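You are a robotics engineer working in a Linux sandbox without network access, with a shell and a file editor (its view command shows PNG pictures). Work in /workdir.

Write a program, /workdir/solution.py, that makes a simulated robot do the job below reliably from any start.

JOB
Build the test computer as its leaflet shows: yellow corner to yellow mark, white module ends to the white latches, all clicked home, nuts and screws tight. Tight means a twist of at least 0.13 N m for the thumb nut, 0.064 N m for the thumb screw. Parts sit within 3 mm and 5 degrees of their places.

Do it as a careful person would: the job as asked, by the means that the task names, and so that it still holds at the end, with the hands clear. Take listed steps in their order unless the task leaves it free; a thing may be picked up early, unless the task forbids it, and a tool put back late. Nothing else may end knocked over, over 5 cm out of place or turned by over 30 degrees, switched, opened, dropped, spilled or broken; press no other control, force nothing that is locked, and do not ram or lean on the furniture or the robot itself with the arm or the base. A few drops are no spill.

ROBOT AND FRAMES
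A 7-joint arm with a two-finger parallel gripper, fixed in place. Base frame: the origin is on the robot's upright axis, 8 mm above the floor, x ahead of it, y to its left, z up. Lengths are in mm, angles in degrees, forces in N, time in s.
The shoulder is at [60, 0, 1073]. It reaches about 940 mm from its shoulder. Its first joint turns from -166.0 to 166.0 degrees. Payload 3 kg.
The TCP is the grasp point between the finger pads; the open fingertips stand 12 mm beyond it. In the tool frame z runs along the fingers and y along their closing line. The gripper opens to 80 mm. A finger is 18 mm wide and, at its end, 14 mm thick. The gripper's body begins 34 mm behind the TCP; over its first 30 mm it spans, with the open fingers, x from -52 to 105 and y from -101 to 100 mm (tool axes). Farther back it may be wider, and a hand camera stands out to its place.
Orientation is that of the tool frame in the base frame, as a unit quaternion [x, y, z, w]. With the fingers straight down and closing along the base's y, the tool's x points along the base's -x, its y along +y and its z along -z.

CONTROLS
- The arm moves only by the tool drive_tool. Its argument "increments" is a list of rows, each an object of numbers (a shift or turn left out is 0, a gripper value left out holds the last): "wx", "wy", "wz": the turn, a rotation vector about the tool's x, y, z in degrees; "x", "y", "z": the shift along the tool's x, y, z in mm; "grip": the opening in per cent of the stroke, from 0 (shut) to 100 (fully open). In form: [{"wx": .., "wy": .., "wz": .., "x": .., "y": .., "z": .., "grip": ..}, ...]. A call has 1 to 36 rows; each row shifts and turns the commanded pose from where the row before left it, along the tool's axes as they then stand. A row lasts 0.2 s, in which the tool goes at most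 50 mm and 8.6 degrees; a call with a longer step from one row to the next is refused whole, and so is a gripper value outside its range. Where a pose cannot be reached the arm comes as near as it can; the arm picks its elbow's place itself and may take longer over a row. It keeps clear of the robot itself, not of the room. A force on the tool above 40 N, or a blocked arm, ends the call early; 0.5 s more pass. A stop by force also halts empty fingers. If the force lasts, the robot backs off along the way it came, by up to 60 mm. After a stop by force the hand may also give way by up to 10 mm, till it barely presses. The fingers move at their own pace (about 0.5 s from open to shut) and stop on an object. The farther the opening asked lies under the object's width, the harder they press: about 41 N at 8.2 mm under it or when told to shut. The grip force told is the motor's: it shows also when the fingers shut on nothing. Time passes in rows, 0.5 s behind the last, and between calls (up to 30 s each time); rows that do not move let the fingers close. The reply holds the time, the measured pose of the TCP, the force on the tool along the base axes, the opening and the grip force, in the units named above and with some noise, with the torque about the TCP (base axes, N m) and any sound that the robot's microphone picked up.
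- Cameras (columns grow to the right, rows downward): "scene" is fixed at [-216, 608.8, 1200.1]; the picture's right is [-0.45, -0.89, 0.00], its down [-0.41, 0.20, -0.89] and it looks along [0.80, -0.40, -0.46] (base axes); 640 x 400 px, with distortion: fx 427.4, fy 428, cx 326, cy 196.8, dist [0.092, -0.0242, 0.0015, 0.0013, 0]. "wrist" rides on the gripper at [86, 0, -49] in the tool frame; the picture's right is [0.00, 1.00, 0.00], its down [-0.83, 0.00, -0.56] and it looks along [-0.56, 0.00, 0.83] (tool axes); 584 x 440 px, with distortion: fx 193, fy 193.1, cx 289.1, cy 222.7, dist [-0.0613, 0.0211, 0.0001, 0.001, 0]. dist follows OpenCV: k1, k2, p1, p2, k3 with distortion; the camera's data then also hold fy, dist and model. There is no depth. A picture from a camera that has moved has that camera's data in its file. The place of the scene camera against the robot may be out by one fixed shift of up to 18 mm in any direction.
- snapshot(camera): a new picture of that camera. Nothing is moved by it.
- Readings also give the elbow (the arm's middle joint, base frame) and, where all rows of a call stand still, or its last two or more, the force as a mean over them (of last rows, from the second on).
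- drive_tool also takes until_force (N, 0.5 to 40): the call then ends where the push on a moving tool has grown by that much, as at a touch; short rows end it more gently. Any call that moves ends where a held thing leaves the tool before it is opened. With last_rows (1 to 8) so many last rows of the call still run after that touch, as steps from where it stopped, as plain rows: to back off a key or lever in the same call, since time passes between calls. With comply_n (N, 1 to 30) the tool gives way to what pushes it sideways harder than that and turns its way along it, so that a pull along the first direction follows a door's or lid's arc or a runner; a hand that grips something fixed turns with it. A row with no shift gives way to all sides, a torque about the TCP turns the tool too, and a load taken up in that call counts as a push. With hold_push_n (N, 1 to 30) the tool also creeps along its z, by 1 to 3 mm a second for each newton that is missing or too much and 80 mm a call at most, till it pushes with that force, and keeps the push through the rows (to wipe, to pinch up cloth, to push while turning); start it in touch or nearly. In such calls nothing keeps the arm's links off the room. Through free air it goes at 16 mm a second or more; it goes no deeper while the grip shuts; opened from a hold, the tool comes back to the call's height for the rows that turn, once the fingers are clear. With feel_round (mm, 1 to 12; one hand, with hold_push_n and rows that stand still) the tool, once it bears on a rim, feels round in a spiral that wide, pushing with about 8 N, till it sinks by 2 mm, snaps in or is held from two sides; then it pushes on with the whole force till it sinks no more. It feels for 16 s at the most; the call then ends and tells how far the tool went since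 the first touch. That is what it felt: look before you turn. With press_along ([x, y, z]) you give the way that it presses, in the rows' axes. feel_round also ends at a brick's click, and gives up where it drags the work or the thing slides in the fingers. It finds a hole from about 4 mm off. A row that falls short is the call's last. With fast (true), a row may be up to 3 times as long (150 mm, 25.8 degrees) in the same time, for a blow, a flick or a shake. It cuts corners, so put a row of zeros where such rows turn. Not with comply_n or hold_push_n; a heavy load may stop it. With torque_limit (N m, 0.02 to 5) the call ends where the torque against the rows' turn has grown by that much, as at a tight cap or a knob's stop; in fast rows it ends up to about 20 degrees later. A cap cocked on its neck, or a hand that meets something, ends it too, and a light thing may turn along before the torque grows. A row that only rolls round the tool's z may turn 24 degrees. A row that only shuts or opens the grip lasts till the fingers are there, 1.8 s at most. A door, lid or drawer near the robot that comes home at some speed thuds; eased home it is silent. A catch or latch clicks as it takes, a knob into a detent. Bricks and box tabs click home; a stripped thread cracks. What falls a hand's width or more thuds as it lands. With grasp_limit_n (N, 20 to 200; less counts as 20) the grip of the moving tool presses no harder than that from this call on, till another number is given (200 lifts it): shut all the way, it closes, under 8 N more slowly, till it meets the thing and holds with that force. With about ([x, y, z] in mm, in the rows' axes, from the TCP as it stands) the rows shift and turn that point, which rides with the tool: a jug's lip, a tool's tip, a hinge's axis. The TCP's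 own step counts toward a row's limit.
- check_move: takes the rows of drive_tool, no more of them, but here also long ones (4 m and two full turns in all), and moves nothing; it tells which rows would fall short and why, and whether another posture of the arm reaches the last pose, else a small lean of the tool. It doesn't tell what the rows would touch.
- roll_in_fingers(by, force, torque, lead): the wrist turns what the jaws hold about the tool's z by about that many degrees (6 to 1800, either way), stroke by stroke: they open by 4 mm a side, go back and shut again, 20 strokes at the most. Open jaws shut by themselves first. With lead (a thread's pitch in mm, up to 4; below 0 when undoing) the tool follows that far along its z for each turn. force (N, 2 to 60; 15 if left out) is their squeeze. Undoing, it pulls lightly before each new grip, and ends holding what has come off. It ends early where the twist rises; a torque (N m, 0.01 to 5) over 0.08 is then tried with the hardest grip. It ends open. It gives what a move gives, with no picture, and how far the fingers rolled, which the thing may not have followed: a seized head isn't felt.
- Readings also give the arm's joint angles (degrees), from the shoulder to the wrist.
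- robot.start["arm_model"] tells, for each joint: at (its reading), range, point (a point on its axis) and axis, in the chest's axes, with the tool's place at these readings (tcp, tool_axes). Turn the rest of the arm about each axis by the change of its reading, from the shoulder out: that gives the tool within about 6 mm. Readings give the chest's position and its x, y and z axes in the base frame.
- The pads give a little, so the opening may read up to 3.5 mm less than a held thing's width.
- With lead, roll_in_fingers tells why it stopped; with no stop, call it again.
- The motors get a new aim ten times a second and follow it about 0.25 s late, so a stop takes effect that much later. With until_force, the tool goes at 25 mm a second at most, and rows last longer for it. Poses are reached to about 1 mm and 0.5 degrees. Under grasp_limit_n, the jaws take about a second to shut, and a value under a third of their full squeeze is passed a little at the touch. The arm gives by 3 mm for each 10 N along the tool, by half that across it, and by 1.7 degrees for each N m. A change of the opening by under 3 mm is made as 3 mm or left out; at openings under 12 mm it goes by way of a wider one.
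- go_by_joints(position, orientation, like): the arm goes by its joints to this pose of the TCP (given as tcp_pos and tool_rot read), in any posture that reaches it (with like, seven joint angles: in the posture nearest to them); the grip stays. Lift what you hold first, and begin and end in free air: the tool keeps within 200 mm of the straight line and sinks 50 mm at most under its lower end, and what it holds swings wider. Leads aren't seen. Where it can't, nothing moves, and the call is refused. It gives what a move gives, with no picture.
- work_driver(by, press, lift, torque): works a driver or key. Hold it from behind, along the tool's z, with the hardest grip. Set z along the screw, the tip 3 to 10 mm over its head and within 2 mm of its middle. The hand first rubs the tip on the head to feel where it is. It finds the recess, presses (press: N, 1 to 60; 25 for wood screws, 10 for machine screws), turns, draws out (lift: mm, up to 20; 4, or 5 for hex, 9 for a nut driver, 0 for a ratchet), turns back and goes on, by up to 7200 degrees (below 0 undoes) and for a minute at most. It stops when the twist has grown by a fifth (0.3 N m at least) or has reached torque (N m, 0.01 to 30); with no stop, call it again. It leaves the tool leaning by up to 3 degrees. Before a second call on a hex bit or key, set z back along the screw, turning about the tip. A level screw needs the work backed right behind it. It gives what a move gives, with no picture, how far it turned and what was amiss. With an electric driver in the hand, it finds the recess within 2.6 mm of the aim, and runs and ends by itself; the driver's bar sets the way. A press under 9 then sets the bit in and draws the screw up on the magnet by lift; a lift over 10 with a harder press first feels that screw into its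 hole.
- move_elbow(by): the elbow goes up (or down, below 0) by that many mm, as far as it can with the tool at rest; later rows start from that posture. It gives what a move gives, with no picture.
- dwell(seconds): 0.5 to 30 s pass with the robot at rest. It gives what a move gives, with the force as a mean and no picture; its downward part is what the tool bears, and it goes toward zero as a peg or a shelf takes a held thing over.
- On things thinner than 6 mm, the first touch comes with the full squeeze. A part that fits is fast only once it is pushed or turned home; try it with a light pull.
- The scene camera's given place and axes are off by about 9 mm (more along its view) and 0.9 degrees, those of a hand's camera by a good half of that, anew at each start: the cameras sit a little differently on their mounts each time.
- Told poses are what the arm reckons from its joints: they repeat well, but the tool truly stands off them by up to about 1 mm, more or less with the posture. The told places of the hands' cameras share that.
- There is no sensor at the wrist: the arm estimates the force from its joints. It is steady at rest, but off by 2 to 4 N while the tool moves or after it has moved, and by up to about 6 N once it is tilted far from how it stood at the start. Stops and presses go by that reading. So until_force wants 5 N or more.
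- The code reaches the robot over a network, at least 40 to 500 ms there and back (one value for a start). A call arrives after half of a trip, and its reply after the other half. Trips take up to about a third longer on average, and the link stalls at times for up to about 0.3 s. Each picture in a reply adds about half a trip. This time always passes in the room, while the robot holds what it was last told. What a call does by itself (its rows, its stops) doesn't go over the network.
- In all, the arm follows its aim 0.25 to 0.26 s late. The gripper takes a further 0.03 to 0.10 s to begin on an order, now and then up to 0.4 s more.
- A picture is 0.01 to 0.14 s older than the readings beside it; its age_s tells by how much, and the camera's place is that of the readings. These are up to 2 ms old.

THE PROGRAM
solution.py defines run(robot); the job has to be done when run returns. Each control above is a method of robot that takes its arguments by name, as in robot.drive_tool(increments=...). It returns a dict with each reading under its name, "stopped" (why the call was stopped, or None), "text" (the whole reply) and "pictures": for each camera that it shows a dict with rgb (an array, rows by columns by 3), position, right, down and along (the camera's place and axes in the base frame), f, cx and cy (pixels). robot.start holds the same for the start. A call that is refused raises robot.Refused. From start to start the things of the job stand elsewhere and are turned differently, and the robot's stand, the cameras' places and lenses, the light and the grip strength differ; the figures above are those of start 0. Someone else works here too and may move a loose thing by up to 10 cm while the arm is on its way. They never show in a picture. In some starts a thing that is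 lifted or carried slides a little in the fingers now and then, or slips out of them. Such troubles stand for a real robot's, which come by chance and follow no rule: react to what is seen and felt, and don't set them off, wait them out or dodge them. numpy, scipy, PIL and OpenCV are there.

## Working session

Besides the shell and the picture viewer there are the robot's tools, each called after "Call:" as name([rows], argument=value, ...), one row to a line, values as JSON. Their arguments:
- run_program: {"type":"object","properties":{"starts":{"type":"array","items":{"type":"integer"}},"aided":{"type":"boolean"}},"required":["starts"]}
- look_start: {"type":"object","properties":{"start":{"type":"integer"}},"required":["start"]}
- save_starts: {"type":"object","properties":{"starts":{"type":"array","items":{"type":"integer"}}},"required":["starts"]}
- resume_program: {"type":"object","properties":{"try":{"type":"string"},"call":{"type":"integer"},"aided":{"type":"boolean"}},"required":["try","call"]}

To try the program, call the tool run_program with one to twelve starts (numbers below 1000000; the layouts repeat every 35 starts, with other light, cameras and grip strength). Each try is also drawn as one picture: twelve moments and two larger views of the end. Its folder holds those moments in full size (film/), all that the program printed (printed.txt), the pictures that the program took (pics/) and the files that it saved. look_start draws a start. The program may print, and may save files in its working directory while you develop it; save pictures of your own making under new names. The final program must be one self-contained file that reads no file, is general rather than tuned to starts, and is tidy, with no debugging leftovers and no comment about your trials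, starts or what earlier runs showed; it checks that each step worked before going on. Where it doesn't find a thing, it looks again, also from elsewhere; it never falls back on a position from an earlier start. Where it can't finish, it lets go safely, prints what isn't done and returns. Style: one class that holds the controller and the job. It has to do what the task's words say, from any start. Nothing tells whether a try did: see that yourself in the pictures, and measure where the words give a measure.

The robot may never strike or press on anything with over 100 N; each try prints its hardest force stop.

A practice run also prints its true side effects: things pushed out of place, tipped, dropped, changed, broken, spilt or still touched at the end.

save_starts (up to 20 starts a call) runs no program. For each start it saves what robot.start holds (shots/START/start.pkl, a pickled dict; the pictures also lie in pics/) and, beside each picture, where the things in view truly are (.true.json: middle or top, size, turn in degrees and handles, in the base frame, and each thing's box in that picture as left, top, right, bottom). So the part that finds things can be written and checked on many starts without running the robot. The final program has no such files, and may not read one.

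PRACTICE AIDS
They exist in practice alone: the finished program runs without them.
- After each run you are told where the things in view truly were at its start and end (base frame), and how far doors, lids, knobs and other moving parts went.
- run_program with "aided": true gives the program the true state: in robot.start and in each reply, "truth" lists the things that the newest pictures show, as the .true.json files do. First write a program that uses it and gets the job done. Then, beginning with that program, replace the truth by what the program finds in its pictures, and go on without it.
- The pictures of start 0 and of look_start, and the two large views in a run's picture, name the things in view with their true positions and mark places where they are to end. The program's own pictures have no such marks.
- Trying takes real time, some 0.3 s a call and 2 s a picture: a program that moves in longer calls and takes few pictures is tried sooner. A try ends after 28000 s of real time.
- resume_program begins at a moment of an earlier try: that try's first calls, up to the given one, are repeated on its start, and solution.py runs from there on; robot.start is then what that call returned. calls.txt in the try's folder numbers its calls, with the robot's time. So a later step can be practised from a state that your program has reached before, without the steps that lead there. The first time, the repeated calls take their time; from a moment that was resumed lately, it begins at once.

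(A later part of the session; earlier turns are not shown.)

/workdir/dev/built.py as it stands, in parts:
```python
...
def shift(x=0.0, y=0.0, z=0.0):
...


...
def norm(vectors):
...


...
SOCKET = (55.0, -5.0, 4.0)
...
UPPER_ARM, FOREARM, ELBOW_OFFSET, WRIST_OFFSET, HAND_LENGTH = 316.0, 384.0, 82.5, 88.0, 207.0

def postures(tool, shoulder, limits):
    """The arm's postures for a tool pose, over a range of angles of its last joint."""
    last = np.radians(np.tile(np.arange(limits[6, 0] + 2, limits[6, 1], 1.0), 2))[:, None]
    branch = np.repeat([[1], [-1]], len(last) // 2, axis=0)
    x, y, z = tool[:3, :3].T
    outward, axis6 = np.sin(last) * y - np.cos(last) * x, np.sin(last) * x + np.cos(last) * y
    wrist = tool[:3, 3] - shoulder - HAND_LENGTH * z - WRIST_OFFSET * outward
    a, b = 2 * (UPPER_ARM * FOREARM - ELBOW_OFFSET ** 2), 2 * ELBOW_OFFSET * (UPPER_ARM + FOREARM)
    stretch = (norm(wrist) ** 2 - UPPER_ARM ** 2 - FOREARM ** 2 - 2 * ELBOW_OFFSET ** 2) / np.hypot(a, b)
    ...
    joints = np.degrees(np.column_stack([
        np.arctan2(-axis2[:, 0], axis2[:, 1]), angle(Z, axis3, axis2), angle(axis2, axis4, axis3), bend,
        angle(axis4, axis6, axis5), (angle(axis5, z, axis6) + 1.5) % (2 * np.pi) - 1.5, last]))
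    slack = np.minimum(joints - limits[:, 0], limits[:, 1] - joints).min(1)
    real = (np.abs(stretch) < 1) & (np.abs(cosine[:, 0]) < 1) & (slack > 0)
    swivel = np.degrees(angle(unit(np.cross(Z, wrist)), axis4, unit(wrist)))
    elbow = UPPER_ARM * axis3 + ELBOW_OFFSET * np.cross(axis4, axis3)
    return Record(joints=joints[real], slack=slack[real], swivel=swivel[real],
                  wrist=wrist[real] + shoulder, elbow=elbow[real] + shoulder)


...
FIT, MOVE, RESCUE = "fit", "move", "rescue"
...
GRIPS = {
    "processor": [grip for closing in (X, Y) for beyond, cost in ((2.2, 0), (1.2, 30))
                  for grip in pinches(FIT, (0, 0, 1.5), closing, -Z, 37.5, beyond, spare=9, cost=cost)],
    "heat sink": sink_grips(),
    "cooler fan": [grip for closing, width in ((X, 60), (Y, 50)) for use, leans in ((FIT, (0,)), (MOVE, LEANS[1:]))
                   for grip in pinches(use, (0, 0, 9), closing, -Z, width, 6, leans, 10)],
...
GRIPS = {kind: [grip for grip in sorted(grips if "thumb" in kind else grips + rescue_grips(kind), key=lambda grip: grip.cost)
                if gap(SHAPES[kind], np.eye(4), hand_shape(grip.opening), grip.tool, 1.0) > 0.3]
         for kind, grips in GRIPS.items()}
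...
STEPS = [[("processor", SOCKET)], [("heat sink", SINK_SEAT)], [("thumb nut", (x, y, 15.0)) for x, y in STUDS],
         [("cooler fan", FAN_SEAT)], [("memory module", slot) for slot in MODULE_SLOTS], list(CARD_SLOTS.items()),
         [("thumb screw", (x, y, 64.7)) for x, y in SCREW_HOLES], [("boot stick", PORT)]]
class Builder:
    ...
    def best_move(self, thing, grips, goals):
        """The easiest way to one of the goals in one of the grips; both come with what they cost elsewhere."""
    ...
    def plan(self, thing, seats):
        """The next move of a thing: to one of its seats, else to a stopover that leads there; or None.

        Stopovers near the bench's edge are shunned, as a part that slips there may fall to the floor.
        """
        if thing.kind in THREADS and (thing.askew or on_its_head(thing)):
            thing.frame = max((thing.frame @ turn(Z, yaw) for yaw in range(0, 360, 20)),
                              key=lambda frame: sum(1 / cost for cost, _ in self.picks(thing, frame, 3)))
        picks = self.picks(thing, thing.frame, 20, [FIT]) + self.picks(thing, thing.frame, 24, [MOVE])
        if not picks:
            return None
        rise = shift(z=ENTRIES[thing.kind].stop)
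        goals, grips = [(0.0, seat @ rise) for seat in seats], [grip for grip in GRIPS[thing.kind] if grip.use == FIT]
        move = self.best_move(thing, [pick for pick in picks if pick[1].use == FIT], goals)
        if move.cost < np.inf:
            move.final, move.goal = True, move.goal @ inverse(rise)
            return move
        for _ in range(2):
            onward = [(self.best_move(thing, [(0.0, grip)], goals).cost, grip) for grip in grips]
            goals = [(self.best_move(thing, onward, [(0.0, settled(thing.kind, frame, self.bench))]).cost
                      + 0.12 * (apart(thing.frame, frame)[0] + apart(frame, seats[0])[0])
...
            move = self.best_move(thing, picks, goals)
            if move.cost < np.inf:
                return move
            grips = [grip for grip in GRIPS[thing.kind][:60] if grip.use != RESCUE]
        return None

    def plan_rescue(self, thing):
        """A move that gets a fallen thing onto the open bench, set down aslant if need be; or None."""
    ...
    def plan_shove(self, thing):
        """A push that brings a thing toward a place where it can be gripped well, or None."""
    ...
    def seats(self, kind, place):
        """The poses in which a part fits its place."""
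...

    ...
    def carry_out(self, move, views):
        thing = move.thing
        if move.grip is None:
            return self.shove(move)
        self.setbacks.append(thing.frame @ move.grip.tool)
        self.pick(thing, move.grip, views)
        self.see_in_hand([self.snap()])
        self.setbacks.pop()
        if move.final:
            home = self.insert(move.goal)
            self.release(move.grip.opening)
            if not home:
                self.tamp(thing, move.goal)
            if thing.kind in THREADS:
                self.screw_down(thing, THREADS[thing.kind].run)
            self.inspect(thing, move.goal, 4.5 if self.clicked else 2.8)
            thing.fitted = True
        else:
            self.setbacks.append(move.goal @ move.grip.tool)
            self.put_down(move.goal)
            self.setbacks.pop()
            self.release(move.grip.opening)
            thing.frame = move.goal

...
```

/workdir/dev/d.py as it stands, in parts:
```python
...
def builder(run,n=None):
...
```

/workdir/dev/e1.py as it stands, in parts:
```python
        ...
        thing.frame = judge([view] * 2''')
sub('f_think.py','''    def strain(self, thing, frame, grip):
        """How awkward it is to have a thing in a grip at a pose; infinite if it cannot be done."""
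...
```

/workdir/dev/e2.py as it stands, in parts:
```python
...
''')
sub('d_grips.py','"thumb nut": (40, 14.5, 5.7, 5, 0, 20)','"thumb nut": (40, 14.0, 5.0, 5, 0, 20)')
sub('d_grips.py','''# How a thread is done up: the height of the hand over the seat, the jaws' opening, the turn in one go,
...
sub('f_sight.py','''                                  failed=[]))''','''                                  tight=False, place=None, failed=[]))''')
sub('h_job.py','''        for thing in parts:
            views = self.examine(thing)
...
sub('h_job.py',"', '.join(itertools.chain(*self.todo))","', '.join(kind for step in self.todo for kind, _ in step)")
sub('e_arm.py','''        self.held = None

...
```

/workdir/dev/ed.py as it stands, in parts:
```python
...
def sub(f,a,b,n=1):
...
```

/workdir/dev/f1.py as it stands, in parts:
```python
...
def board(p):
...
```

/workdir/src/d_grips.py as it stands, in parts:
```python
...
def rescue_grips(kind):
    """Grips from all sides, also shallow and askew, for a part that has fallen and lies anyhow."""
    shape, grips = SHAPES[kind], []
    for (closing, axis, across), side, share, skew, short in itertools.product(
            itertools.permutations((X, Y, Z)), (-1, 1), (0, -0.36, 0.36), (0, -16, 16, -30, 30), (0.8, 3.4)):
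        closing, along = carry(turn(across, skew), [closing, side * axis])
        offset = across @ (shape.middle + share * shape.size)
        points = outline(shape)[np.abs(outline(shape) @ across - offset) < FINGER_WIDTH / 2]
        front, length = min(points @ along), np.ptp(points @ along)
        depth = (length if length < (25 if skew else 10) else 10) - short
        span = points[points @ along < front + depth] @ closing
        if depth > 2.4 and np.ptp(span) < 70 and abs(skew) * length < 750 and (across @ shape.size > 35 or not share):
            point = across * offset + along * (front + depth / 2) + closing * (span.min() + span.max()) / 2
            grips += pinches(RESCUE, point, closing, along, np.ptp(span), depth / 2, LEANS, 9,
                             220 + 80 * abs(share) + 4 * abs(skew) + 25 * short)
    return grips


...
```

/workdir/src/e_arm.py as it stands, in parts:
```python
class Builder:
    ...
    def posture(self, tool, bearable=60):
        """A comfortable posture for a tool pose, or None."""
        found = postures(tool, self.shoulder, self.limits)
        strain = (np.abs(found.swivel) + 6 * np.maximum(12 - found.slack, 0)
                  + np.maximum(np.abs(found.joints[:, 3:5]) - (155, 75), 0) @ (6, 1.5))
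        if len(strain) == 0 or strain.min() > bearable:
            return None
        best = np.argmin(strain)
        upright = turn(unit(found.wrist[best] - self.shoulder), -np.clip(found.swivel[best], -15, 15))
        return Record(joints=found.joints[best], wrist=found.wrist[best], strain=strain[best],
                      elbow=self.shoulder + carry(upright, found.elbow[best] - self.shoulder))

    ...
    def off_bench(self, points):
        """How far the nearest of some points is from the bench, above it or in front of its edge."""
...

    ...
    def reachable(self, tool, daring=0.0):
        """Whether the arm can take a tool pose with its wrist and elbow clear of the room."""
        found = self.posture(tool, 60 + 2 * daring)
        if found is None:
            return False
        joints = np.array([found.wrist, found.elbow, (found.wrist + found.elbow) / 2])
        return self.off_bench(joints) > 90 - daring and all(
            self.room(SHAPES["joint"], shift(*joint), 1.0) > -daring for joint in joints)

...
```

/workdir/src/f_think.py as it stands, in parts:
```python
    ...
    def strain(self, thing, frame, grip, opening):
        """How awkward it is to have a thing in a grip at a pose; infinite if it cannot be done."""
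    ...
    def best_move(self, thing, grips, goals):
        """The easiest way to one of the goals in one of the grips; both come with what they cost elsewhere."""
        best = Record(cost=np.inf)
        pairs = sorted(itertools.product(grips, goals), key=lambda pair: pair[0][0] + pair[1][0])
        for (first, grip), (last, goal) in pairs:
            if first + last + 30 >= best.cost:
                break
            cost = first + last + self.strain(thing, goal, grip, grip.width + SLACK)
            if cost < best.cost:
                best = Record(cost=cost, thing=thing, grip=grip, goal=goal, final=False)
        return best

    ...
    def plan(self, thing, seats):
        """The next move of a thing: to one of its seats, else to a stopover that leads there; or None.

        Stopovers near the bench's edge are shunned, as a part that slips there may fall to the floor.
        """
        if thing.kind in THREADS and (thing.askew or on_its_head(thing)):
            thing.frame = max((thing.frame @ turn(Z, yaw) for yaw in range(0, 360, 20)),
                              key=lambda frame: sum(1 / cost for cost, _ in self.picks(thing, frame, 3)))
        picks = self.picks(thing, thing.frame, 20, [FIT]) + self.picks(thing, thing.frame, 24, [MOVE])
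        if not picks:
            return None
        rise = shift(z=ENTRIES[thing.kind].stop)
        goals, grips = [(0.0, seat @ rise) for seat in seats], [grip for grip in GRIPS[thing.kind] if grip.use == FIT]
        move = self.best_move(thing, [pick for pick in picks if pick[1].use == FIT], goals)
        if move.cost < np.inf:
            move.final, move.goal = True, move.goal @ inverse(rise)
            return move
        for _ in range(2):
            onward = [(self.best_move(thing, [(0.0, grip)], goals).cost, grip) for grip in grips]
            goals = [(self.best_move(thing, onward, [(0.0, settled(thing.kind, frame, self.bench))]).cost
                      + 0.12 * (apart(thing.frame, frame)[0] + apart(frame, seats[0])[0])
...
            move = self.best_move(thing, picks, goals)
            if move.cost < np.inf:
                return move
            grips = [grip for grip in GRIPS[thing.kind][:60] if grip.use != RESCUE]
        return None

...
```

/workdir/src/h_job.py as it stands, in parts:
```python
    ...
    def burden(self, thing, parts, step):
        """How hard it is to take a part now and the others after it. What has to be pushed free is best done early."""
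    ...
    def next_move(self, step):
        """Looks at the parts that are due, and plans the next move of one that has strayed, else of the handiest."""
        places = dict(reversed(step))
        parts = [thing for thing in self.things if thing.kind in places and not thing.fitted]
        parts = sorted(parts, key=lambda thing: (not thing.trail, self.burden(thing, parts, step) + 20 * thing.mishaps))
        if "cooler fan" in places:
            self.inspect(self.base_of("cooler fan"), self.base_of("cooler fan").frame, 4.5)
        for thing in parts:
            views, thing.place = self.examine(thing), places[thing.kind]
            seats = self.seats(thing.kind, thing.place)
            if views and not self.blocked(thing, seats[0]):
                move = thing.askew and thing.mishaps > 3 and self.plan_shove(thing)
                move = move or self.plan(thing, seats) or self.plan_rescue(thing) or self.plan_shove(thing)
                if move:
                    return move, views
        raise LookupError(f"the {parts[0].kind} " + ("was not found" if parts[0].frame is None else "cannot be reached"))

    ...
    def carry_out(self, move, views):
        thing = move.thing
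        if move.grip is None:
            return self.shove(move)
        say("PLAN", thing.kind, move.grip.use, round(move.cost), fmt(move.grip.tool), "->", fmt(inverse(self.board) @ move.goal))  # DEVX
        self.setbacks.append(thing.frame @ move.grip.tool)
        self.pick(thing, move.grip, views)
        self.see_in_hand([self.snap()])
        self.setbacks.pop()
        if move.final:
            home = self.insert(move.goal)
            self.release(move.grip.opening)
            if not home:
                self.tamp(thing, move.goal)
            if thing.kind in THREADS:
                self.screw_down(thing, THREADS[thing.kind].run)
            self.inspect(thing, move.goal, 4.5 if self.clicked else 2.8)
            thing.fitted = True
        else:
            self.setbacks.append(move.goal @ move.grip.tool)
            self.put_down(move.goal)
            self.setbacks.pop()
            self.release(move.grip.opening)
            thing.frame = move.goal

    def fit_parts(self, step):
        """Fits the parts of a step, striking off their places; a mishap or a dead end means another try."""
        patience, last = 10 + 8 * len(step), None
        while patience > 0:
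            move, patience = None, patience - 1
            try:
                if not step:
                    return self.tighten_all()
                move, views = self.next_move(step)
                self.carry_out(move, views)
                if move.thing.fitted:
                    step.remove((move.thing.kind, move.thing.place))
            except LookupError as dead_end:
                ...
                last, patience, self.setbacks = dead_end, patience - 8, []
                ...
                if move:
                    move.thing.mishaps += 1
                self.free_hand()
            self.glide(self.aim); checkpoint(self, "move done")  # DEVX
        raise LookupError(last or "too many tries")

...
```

View /workdir/v/a.png

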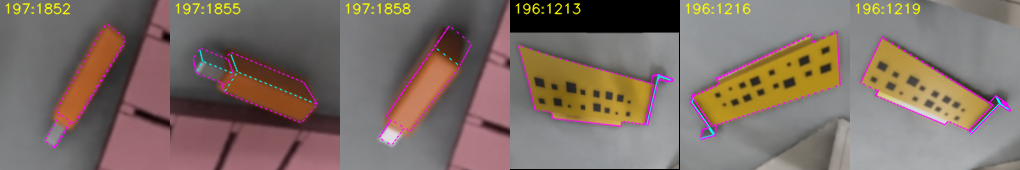

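```bash
cd /workdir/dev; export OMP_NUM_THREADS=1 OPENBLAS_NUM_THREADS=1; grep -n "def add" -A8 ../src/f_sight.py; sed -n '/^def builder/,/^def /p;/^def cps/,/^def /p' d.py; cat > e4.py <<'E'
from ed import *
import glob
f=[x for x in glob.glob('/workdir/src/*.py') if 'def postures' in open(x).read()][0].split('/')[-1]
sub(f,'''                  wrist=wrist[real] + shoulder, elbow=elbow[real] + shoulder)''','''                  wrist=wrist[real] + shoulder, elbow=elbow[real] + shoulder, bulge=WRIST_BULGE * axis6[real])''')
sub('e_arm.py','''        return Record(joints=found.joints[best], wrist=found.wrist[best], strain=strain[best],
''','''        return Record(joints=found.joints[best], wrist=found.wrist[best], bulge=found.bulge[best], strain=strain[best],
''')
sub('e_arm.py','''        joints = np.array([found.wrist, found.elbow, (found.wrist + found.elbow) / 2])
        return self.off_bench(joints) > 90 - daring and all(
''','''        joints = np.array([found.wrist, found.elbow, (found.wrist + found.elbow) / 2, found.wrist + found.bulge])
        return min(self.off_bench(joints[:3]) - 90, self.off_bench(joints) - 60) > -daring and all(
''')
sub('d_grips.py','''        span = points[points @ along < front + depth] @ closing
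        if depth > 2.4 and np.ptp(span) < 70 and abs(skew) * length < 750 and (across @ shape.size > 35 or not share):
''','''        span, brim = (points[points @ along <= front + max(each, 0)] @ closing for each in (depth, depth - 2.4 * bool(skew)))
        if depth > 2.4 and np.ptp(span) < min(70, np.ptp(brim) + 2.5) and (across @ shape.size > 35 or not share):
''')
sub('h_job.py','''        """Looks at the parts that are due, and plans the next move of one that has strayed, else of the handiest."""''',
'''        """Looks at the parts that are due and plans a move: of one that has strayed or is under way, else of the handiest."""''')
sub('h_job.py','''        parts = sorted(parts, key=lambda thing: (not thing.trail, self.burden(thing, parts, step) + 20 * thing.mishaps))
''','''        parts = sorted(parts, key=lambda thing: (not thing.trail, thing.wait, self.burden(thing, parts, step) + 20 * thing.mishaps))
''')
sub('h_job.py','''            thing.frame = move.goal
''','''            thing.frame, thing.wait = move.goal, move.wait
''')
sub('h_job.py','''                    move.thing.mishaps += 1
''','''                    move.thing.mishaps += 1
                    move.thing.wait = max(move.thing.wait, 0)
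''')
sub('f_think.py','goal=goal, final=False)','goal=goal, final=False, wait=-1)')
sub('f_think.py','''                if move.cost < np.inf:
                    return move
        return None

    def stroke''','''                if move.cost < np.inf:
                    move.wait = max(thing.wait, 0) + 1
                    return move
        return None

    def stroke''')
E
python3 e4.py; grep -n "WRIST_OFFSET" ../src/*.py | head -2
```

```text
154:    def add(self, kind, frame=None):
155-        self.things.append(Record(kind=kind, shape=SHAPES[kind], frame=frame, merit=0.0, fitted=False, askew=False,
156-                                  doubted=False, tight=False, place=None, mishaps=0, trail=[]))
157-        return self.things[-1]
158-
159-    def screens(self, *but):
160-        return [screen(thing.shape, thing.frame) for thing in self.things
161-                if thing.frame is not None and thing.kind not in ("other work", "pedestal")
162-                and not any(thing is each for each in (self.held, *but))]
def cps(run): return sorted(int(x.split('_')[-1][:-4]) for x in glob.glob(f'/workdir/runs/{run}/cp_*.pkl'))
def builder(run,n=None):
def builder(run,n=None):
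    b=Builder.__new__(Builder); c=cps(run); n=c[-1] if n is None else max([k for k in c if k<=n] or c[:1])
    vars(b).update(pickle.load(open(f'/workdir/runs/{run}/cp_{n}.pkl','rb')))
    if b.gains.max()>5e-4: b.gains=np.float32(b.gains/200)
    b.covers={}; b.views=[]; b.setbacks=getattr(b,'setbacks',[])
    b.misses=getattr(b,'misses',[])
    for t in b.things: t.trail=getattr(t,'trail',[]); t.push=getattr(t,'push',np.zeros(3)); t.shape=SHAPES.get(t.kind,t.shape); t.fitted=getattr(t,'fitted',t.kind=='board')
    if np.isscalar(getattr(b,'edge',0)): b.edge=b.board@FRONT_EDGE
    return b
def view(b,s):
../src/c_models.py:128:UPPER_ARM, FOREARM, ELBOW_OFFSET, WRIST_OFFSET, HAND_LENGTH = 316.0, 384.0, 82.5, 88.0, 207.0
../src/c_models.py:137:    wrist = tool[:3, 3] - shoulder - HAND_LENGTH * z - WRIST_OFFSET * outward
```

```bash
cd /workdir/dev; export OMP_NUM_THREADS=1 OPENBLAS_NUM_THREADS=1; cat > e4.py <<'E'
from ed import *
sub('f_think.py','goal=goal, final=False, wait=-1)','goal=goal, left=2)')
sub('f_think.py','''                    move.wait = max(thing.wait, 0) + 1
''','')
sub('f_think.py','move.final, move.goal = True, move.goal','move.left, move.goal = 0, move.goal')
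sub('f_think.py','''        for _ in range(2):
            onward''','''        for left in (1, 2):
            onward''')
sub('f_think.py','''            move = self.best_move(thing, picks, goals)
            if move.cost < np.inf:
''','''            move = self.best_move(thing, picks, goals)
            if move.cost < np.inf:
                move.left = left
''')
sub('f_think.py','''        Stopovers near the bench's edge are shunned, as a part that slips there may fall to the floor.
''','''        The move tells how many more are left. The bench's edge is shunned, as what slips there may fall to the floor.
''')
sub('h_job.py','if move.final:','if move.left == 0:')
sub('h_job.py','move.goal, move.wait','move.goal, -1 if move.left == 1 else max(thing.wait, 0) + 1')
sub('f_sight.py','mishaps=0, trail=[]','mishaps=0, wait=0, trail=[]')
sub('c_models.py','WRIST_OFFSET, HAND_LENGTH = 316.0, 384.0, 82.5, 88.0, 207.0','WRIST_OFFSET, WRIST_BULGE, HAND_LENGTH = 316.0, 384.0, 82.5, 88.0, 70.0, 207.0')
E
python3 e4.py; python3 - <<'E'
from built import *
print({k:sum(g.use==RESCUE for g in v) for k,v in GRIPS.items()})
E
python3 build.py; python3 - <<'E'
from built import *
print({k:sum(g.use==RESCUE for g in v) for k,v in GRIPS.items()})
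E
cat > t80.py <<'E'
"""offline plan of the whole job for each layout, from the first checkpoint of its latest run"""
from d import *
from multiprocessing import Pool
import time
RUN={int(r.split('start')[1])%35:r.split('/')[-1] for r in sorted(glob.glob('/workdir/runs/04[0145]_start*'))}
def job2(k):
    b=builder(RUN[k],0); out=str(k); t00=time.time(); b.opening=80; b.misses=[]; b.held.fitted=True; b.held.frame=b.board@shift(*SOCKET); b.held=None
    for step in [list(s) for s in STEPS[1:]]:
        for n in range(14):
            places=dict(reversed(step)); T=[t for t in b.things if t.kind in places and not t.fitted and t.frame is not None]
            if not T: break
            T=sorted(T,key=lambda t:(getattr(t,'wait',0),b.burden(t,T,step)))
            m=next(filter(None,(b.plan(t,b.seats(t.kind,places[t.kind])) or b.plan_rescue(t) or b.plan_shove(t) for t in T)),None)
            if not m: out+=' FAIL:'+','.join(t.kind for t in T); break
            if m.grip is None:
                s=m; out+=' SHOVE(%s c%d)'%(s.thing.kind.split()[-1],s.cost); s.thing.frame=shift(*s.push*(1-4/norm(s.push)))@s.thing.frame; continue
            t=m.thing; t.frame=m.goal; t.wait=-1 if m.left==1 else max(getattr(t,'wait',0),0)+1
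            if m.left==0: t.fitted=True; step.remove((t.kind,places[t.kind]))
            if m.cost>(250 if m.left==0 else 560) or m.left==2: out+=' %s%s%d'%(t.kind.split()[-1 if 'thumb' in t.kind else 0][:3],('=','>','>>')[m.left],m.cost)
        else: out+=' LOOP'
        for t in T: t.frame=b.board@shift(*places[t.kind]); t.fitted=True
    print(out,flush=True)
if __name__=='__main__': Pool(2).map(job2,[int(a) for a in sys.argv[1:]] or sorted(RUN),1)
E
nohup python3 t80.py > o1.txt 2>&1 &
sleep 540; wc -l o1.txt
```

```text
{'processor': 2744, 'heat sink': 902, 'cooler fan': 1344, 'memory module': 1588, 'boot stick': 2296, 'thumb nut': 0, 'thumb screw': 0, 'sound card': 795, 'network card': 951, 'graphics card': 634}
2402 lines
{'processor': 2548, 'heat sink': 1078, 'cooler fan': 1456, 'memory module': 1856, 'boot stick': 2156, 'thumb nut': 0, 'thumb screw': 0, 'sound card': 1743, 'network card': 1707, 'graphics card': 1472}
20 o1.txt
```

```bash
cd /workdir; cat dev/o1.txt | cut -c1-300; ps aux | grep t80 | head
```

```text
1
0 nut>>846
3
2 net>668 net=255
4 net>762 net=250
5 sou>652
7 net>829 net=363
8
10
9 net>624 net=254
11
13 sou>584
15
14 gra>576 SHOVE(screw c186)
16 net=262
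17 gra>599
18 sou>573
19 net>564 net=257
20
21 net>572 net=264
22
agent     2125  0.0  0.0   4320  2656 ?        S    23:03   0:00 grep t80
```

```bash
cd /workdir; wc -l src/*.py; cat dev/build.py; diff -r bak/src_044 src | head -400
```

```text
   160 src/a_geom.py
   447 src/b_vision.py
   192 src/c_models.py
   183 src/d_finding.py
   201 src/d_grips.py
   239 src/e_arm.py
   348 src/f_sight.py
   213 src/f_think.py
   272 src/g_hand.py
   131 src/h_job.py
     2 src/z_run.py
  2388 total
#!/usr/bin/env python3
"""build.py [harness]  -> solution.py (final text, plus dev/<harness>.py appended if given); dev/built.py always the final text"""
import sys,glob,re
parts=[''.join(l for l in open(f) if not l.rstrip().endswith('# DEV')).strip('\n') for f in sorted(glob.glob('/workdir/src/[a-z]_*.py'))]
text=''
for p in parts:
    text+=('' if not text else '\n\n' if p.startswith('    ') else '\n\n\n')+p
text+='\n'
clean=''.join(l for l in text.splitlines(True) if not l.rstrip().endswith('# DEVX'))
open('/workdir/dev/built.py','w').write(clean)
if sys.argv[1:]==['final']: text=clean
if len(sys.argv)>1:
    if sys.argv[1]!='final':
        for h in sys.argv[1:]:
            text+='\n\n'+(h if '=' in h else open('/workdir/dev/%s.py'%h).read())+'\n'
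    open('/workdir/solution.py','w').write(text)
compile(text,'solution.py','exec')
print(len(text.splitlines()),'lines')
diff -r bak/src_044/c_models.py src/c_models.py
107c107
< CRUISE = 115.0
---
> CRUISE, INLAND = 115.0, 130.0
128c128
< UPPER_ARM, FOREARM, ELBOW_OFFSET, WRIST_OFFSET, HAND_LENGTH = 316.0, 384.0, 82.5, 88.0, 207.0
---
> UPPER_ARM, FOREARM, ELBOW_OFFSET, WRIST_OFFSET, WRIST_BULGE, HAND_LENGTH = 316.0, 384.0, 82.5, 88.0, 70.0, 207.0
162c162
<                   wrist=wrist[real] + shoulder, elbow=elbow[real] + shoulder)
---
>                   wrist=wrist[real] + shoulder, elbow=elbow[real] + shoulder, bulge=WRIST_BULGE * axis6[real])
diff -r bak/src_044/d_grips.py src/d_grips.py
111,112c111,112
<         span = points[points @ along < front + depth] @ closing
<         if depth > 2.4 and np.ptp(span) < 70 and abs(skew) * length < 750 and (across @ shape.size > 35 or not share):
---
>         span, brim = (points[points @ along <= front + max(each, 0)] @ closing for each in (depth, depth - 2.4 * bool(skew)))
>         if depth > 2.4 and np.ptp(span) < min(70, np.ptp(brim) + 2.5) and (across @ shape.size > 35 or not share):
188c188
<     "thumb nut": (40, 14.0, 5.0, 6.5, 4, 25, 5, 0, 20), "thumb screw": (40, 7.7, 4.9, 2.2, 6.5, 35, 4, 0, 20),
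---
>     "thumb nut": (40, 14.0, 5.0, 6.5, 4, 25, 5, 0, 20), "thumb screw": (40, 7.7, 4.9, 1.85, 6.5, 35, 4, 0, 20),
diff -r bak/src_044/e_arm.py src/e_arm.py
105c105
<         return Record(joints=found.joints[best], wrist=found.wrist[best], strain=strain[best],
---
>         return Record(joints=found.joints[best], wrist=found.wrist[best], bulge=found.bulge[best], strain=strain[best],
135,136c135,136
<         joints = np.array([found.wrist, found.elbow, (found.wrist + found.elbow) / 2])
<         return self.off_bench(joints) > 90 - daring and all(
---
>         joints = np.array([found.wrist, found.elbow, (found.wrist + found.elbow) / 2, found.wrist + found.bulge])
>         return min(self.off_bench(joints[:3]) - 90, self.off_bench(joints) - 60) > -daring and all(
diff -r bak/src_044/f_sight.py src/f_sight.py
156c156
<                                   doubted=False, tight=False, place=None, mishaps=0, trail=[]))
---
>                                   doubted=False, tight=False, place=None, mishaps=0, wait=0, trail=[]))
174c174
<         """How far to trust a pose: the thing needs room there, and must not be just another of its kind."""
---
>         """How far to trust a pose: it needs room, and must be neither print on the board nor another of its kind."""
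178a179,181
>         x, y, z = carry(inverse(self.board), middle[0])
>         if abs(x) < 150 and abs(y) < 120 and z < min(3.0, shape.size.min() / 2 - 3.5):
>             return 0.0
335c338
<                 if found.merit < 0.6:
---
>                 if found.merit < 0.4 or (found.merit < 0.6 and all(apart(found.frame, each)[0] > 6 for each in thing.trail)):
diff -r bak/src_044/f_think.py src/f_think.py
37c37
<                 best = Record(cost=cost, thing=thing, grip=grip, goal=goal, final=False)
---
>                 best = Record(cost=cost, thing=thing, grip=grip, goal=goal, left=2)
52c52
<         worth = (np.minimum(room, 60 + size / 3) + np.minimum(flat[:, 1], 45 + size / 3)
---
>         worth = (np.minimum(room, 60 + size / 3) + np.minimum(flat[:, 1], 45 + size / 3) + np.minimum(flat[:, 1], INLAND) / 3
82c82,85
<         """The next move of a thing: to one of its seats, else to a stopover that leads there; or None."""
---
>         """The next move of a thing: to one of its seats, else to a stopover that leads there; or None.
> 
>         The move tells how many more are left. The bench's edge is shunned, as what slips there may fall to the floor.
>         """
93c96
<             move.final, move.goal = True, move.goal @ inverse(rise)
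---
>             move.left, move.goal = 0, move.goal @ inverse(rise)
95c98
<         for _ in range(2):
---
>         for left in (1, 2):
98,99c101,102
<                       + 0.12 * (apart(thing.frame, frame)[0] + apart(frame, seats[0])[0]), frame)
<                      for frame in self.stopovers(thing)]
---
>                       + 0.12 * (apart(thing.frame, frame)[0] + apart(frame, seats[0])[0])
>                       + max(0, INLAND - (inverse(self.edge) @ frame)[1, 3]), frame) for frame in self.stopovers(thing)]
101a105
>                 move.left = left
diff -r bak/src_044/g_hand.py src/g_hand.py
133a134,135
>             if len(lower) > 5:
>                 break
140a143,144
>             elif entry.rim and height > rim - 0.3:
>                 rim = (rim + height) / 2
diff -r bak/src_044/h_job.py src/h_job.py
22c22
<         """Looks at the parts that are due, and plans the next move of one that has strayed, else of the handiest."""
---
>         """Looks at the parts that are due and plans a move: of one that has strayed or is under way, else of the handiest."""
25c25
<         parts = sorted(parts, key=lambda thing: (not thing.trail, self.burden(thing, parts, step) + 20 * thing.mishaps))
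---
>         parts = sorted(parts, key=lambda thing: (not thing.trail, thing.wait, self.burden(thing, parts, step) + 20 * thing.mishaps))
61c61
<         if move.final:
---
>         if move.left == 0:
75c75
<             thing.frame = move.goal
---
>             thing.frame, thing.wait = move.goal, -1 if move.left == 1 else max(thing.wait, 0) + 1
96a97
>                     move.thing.wait = max(move.thing.wait, 0)
```

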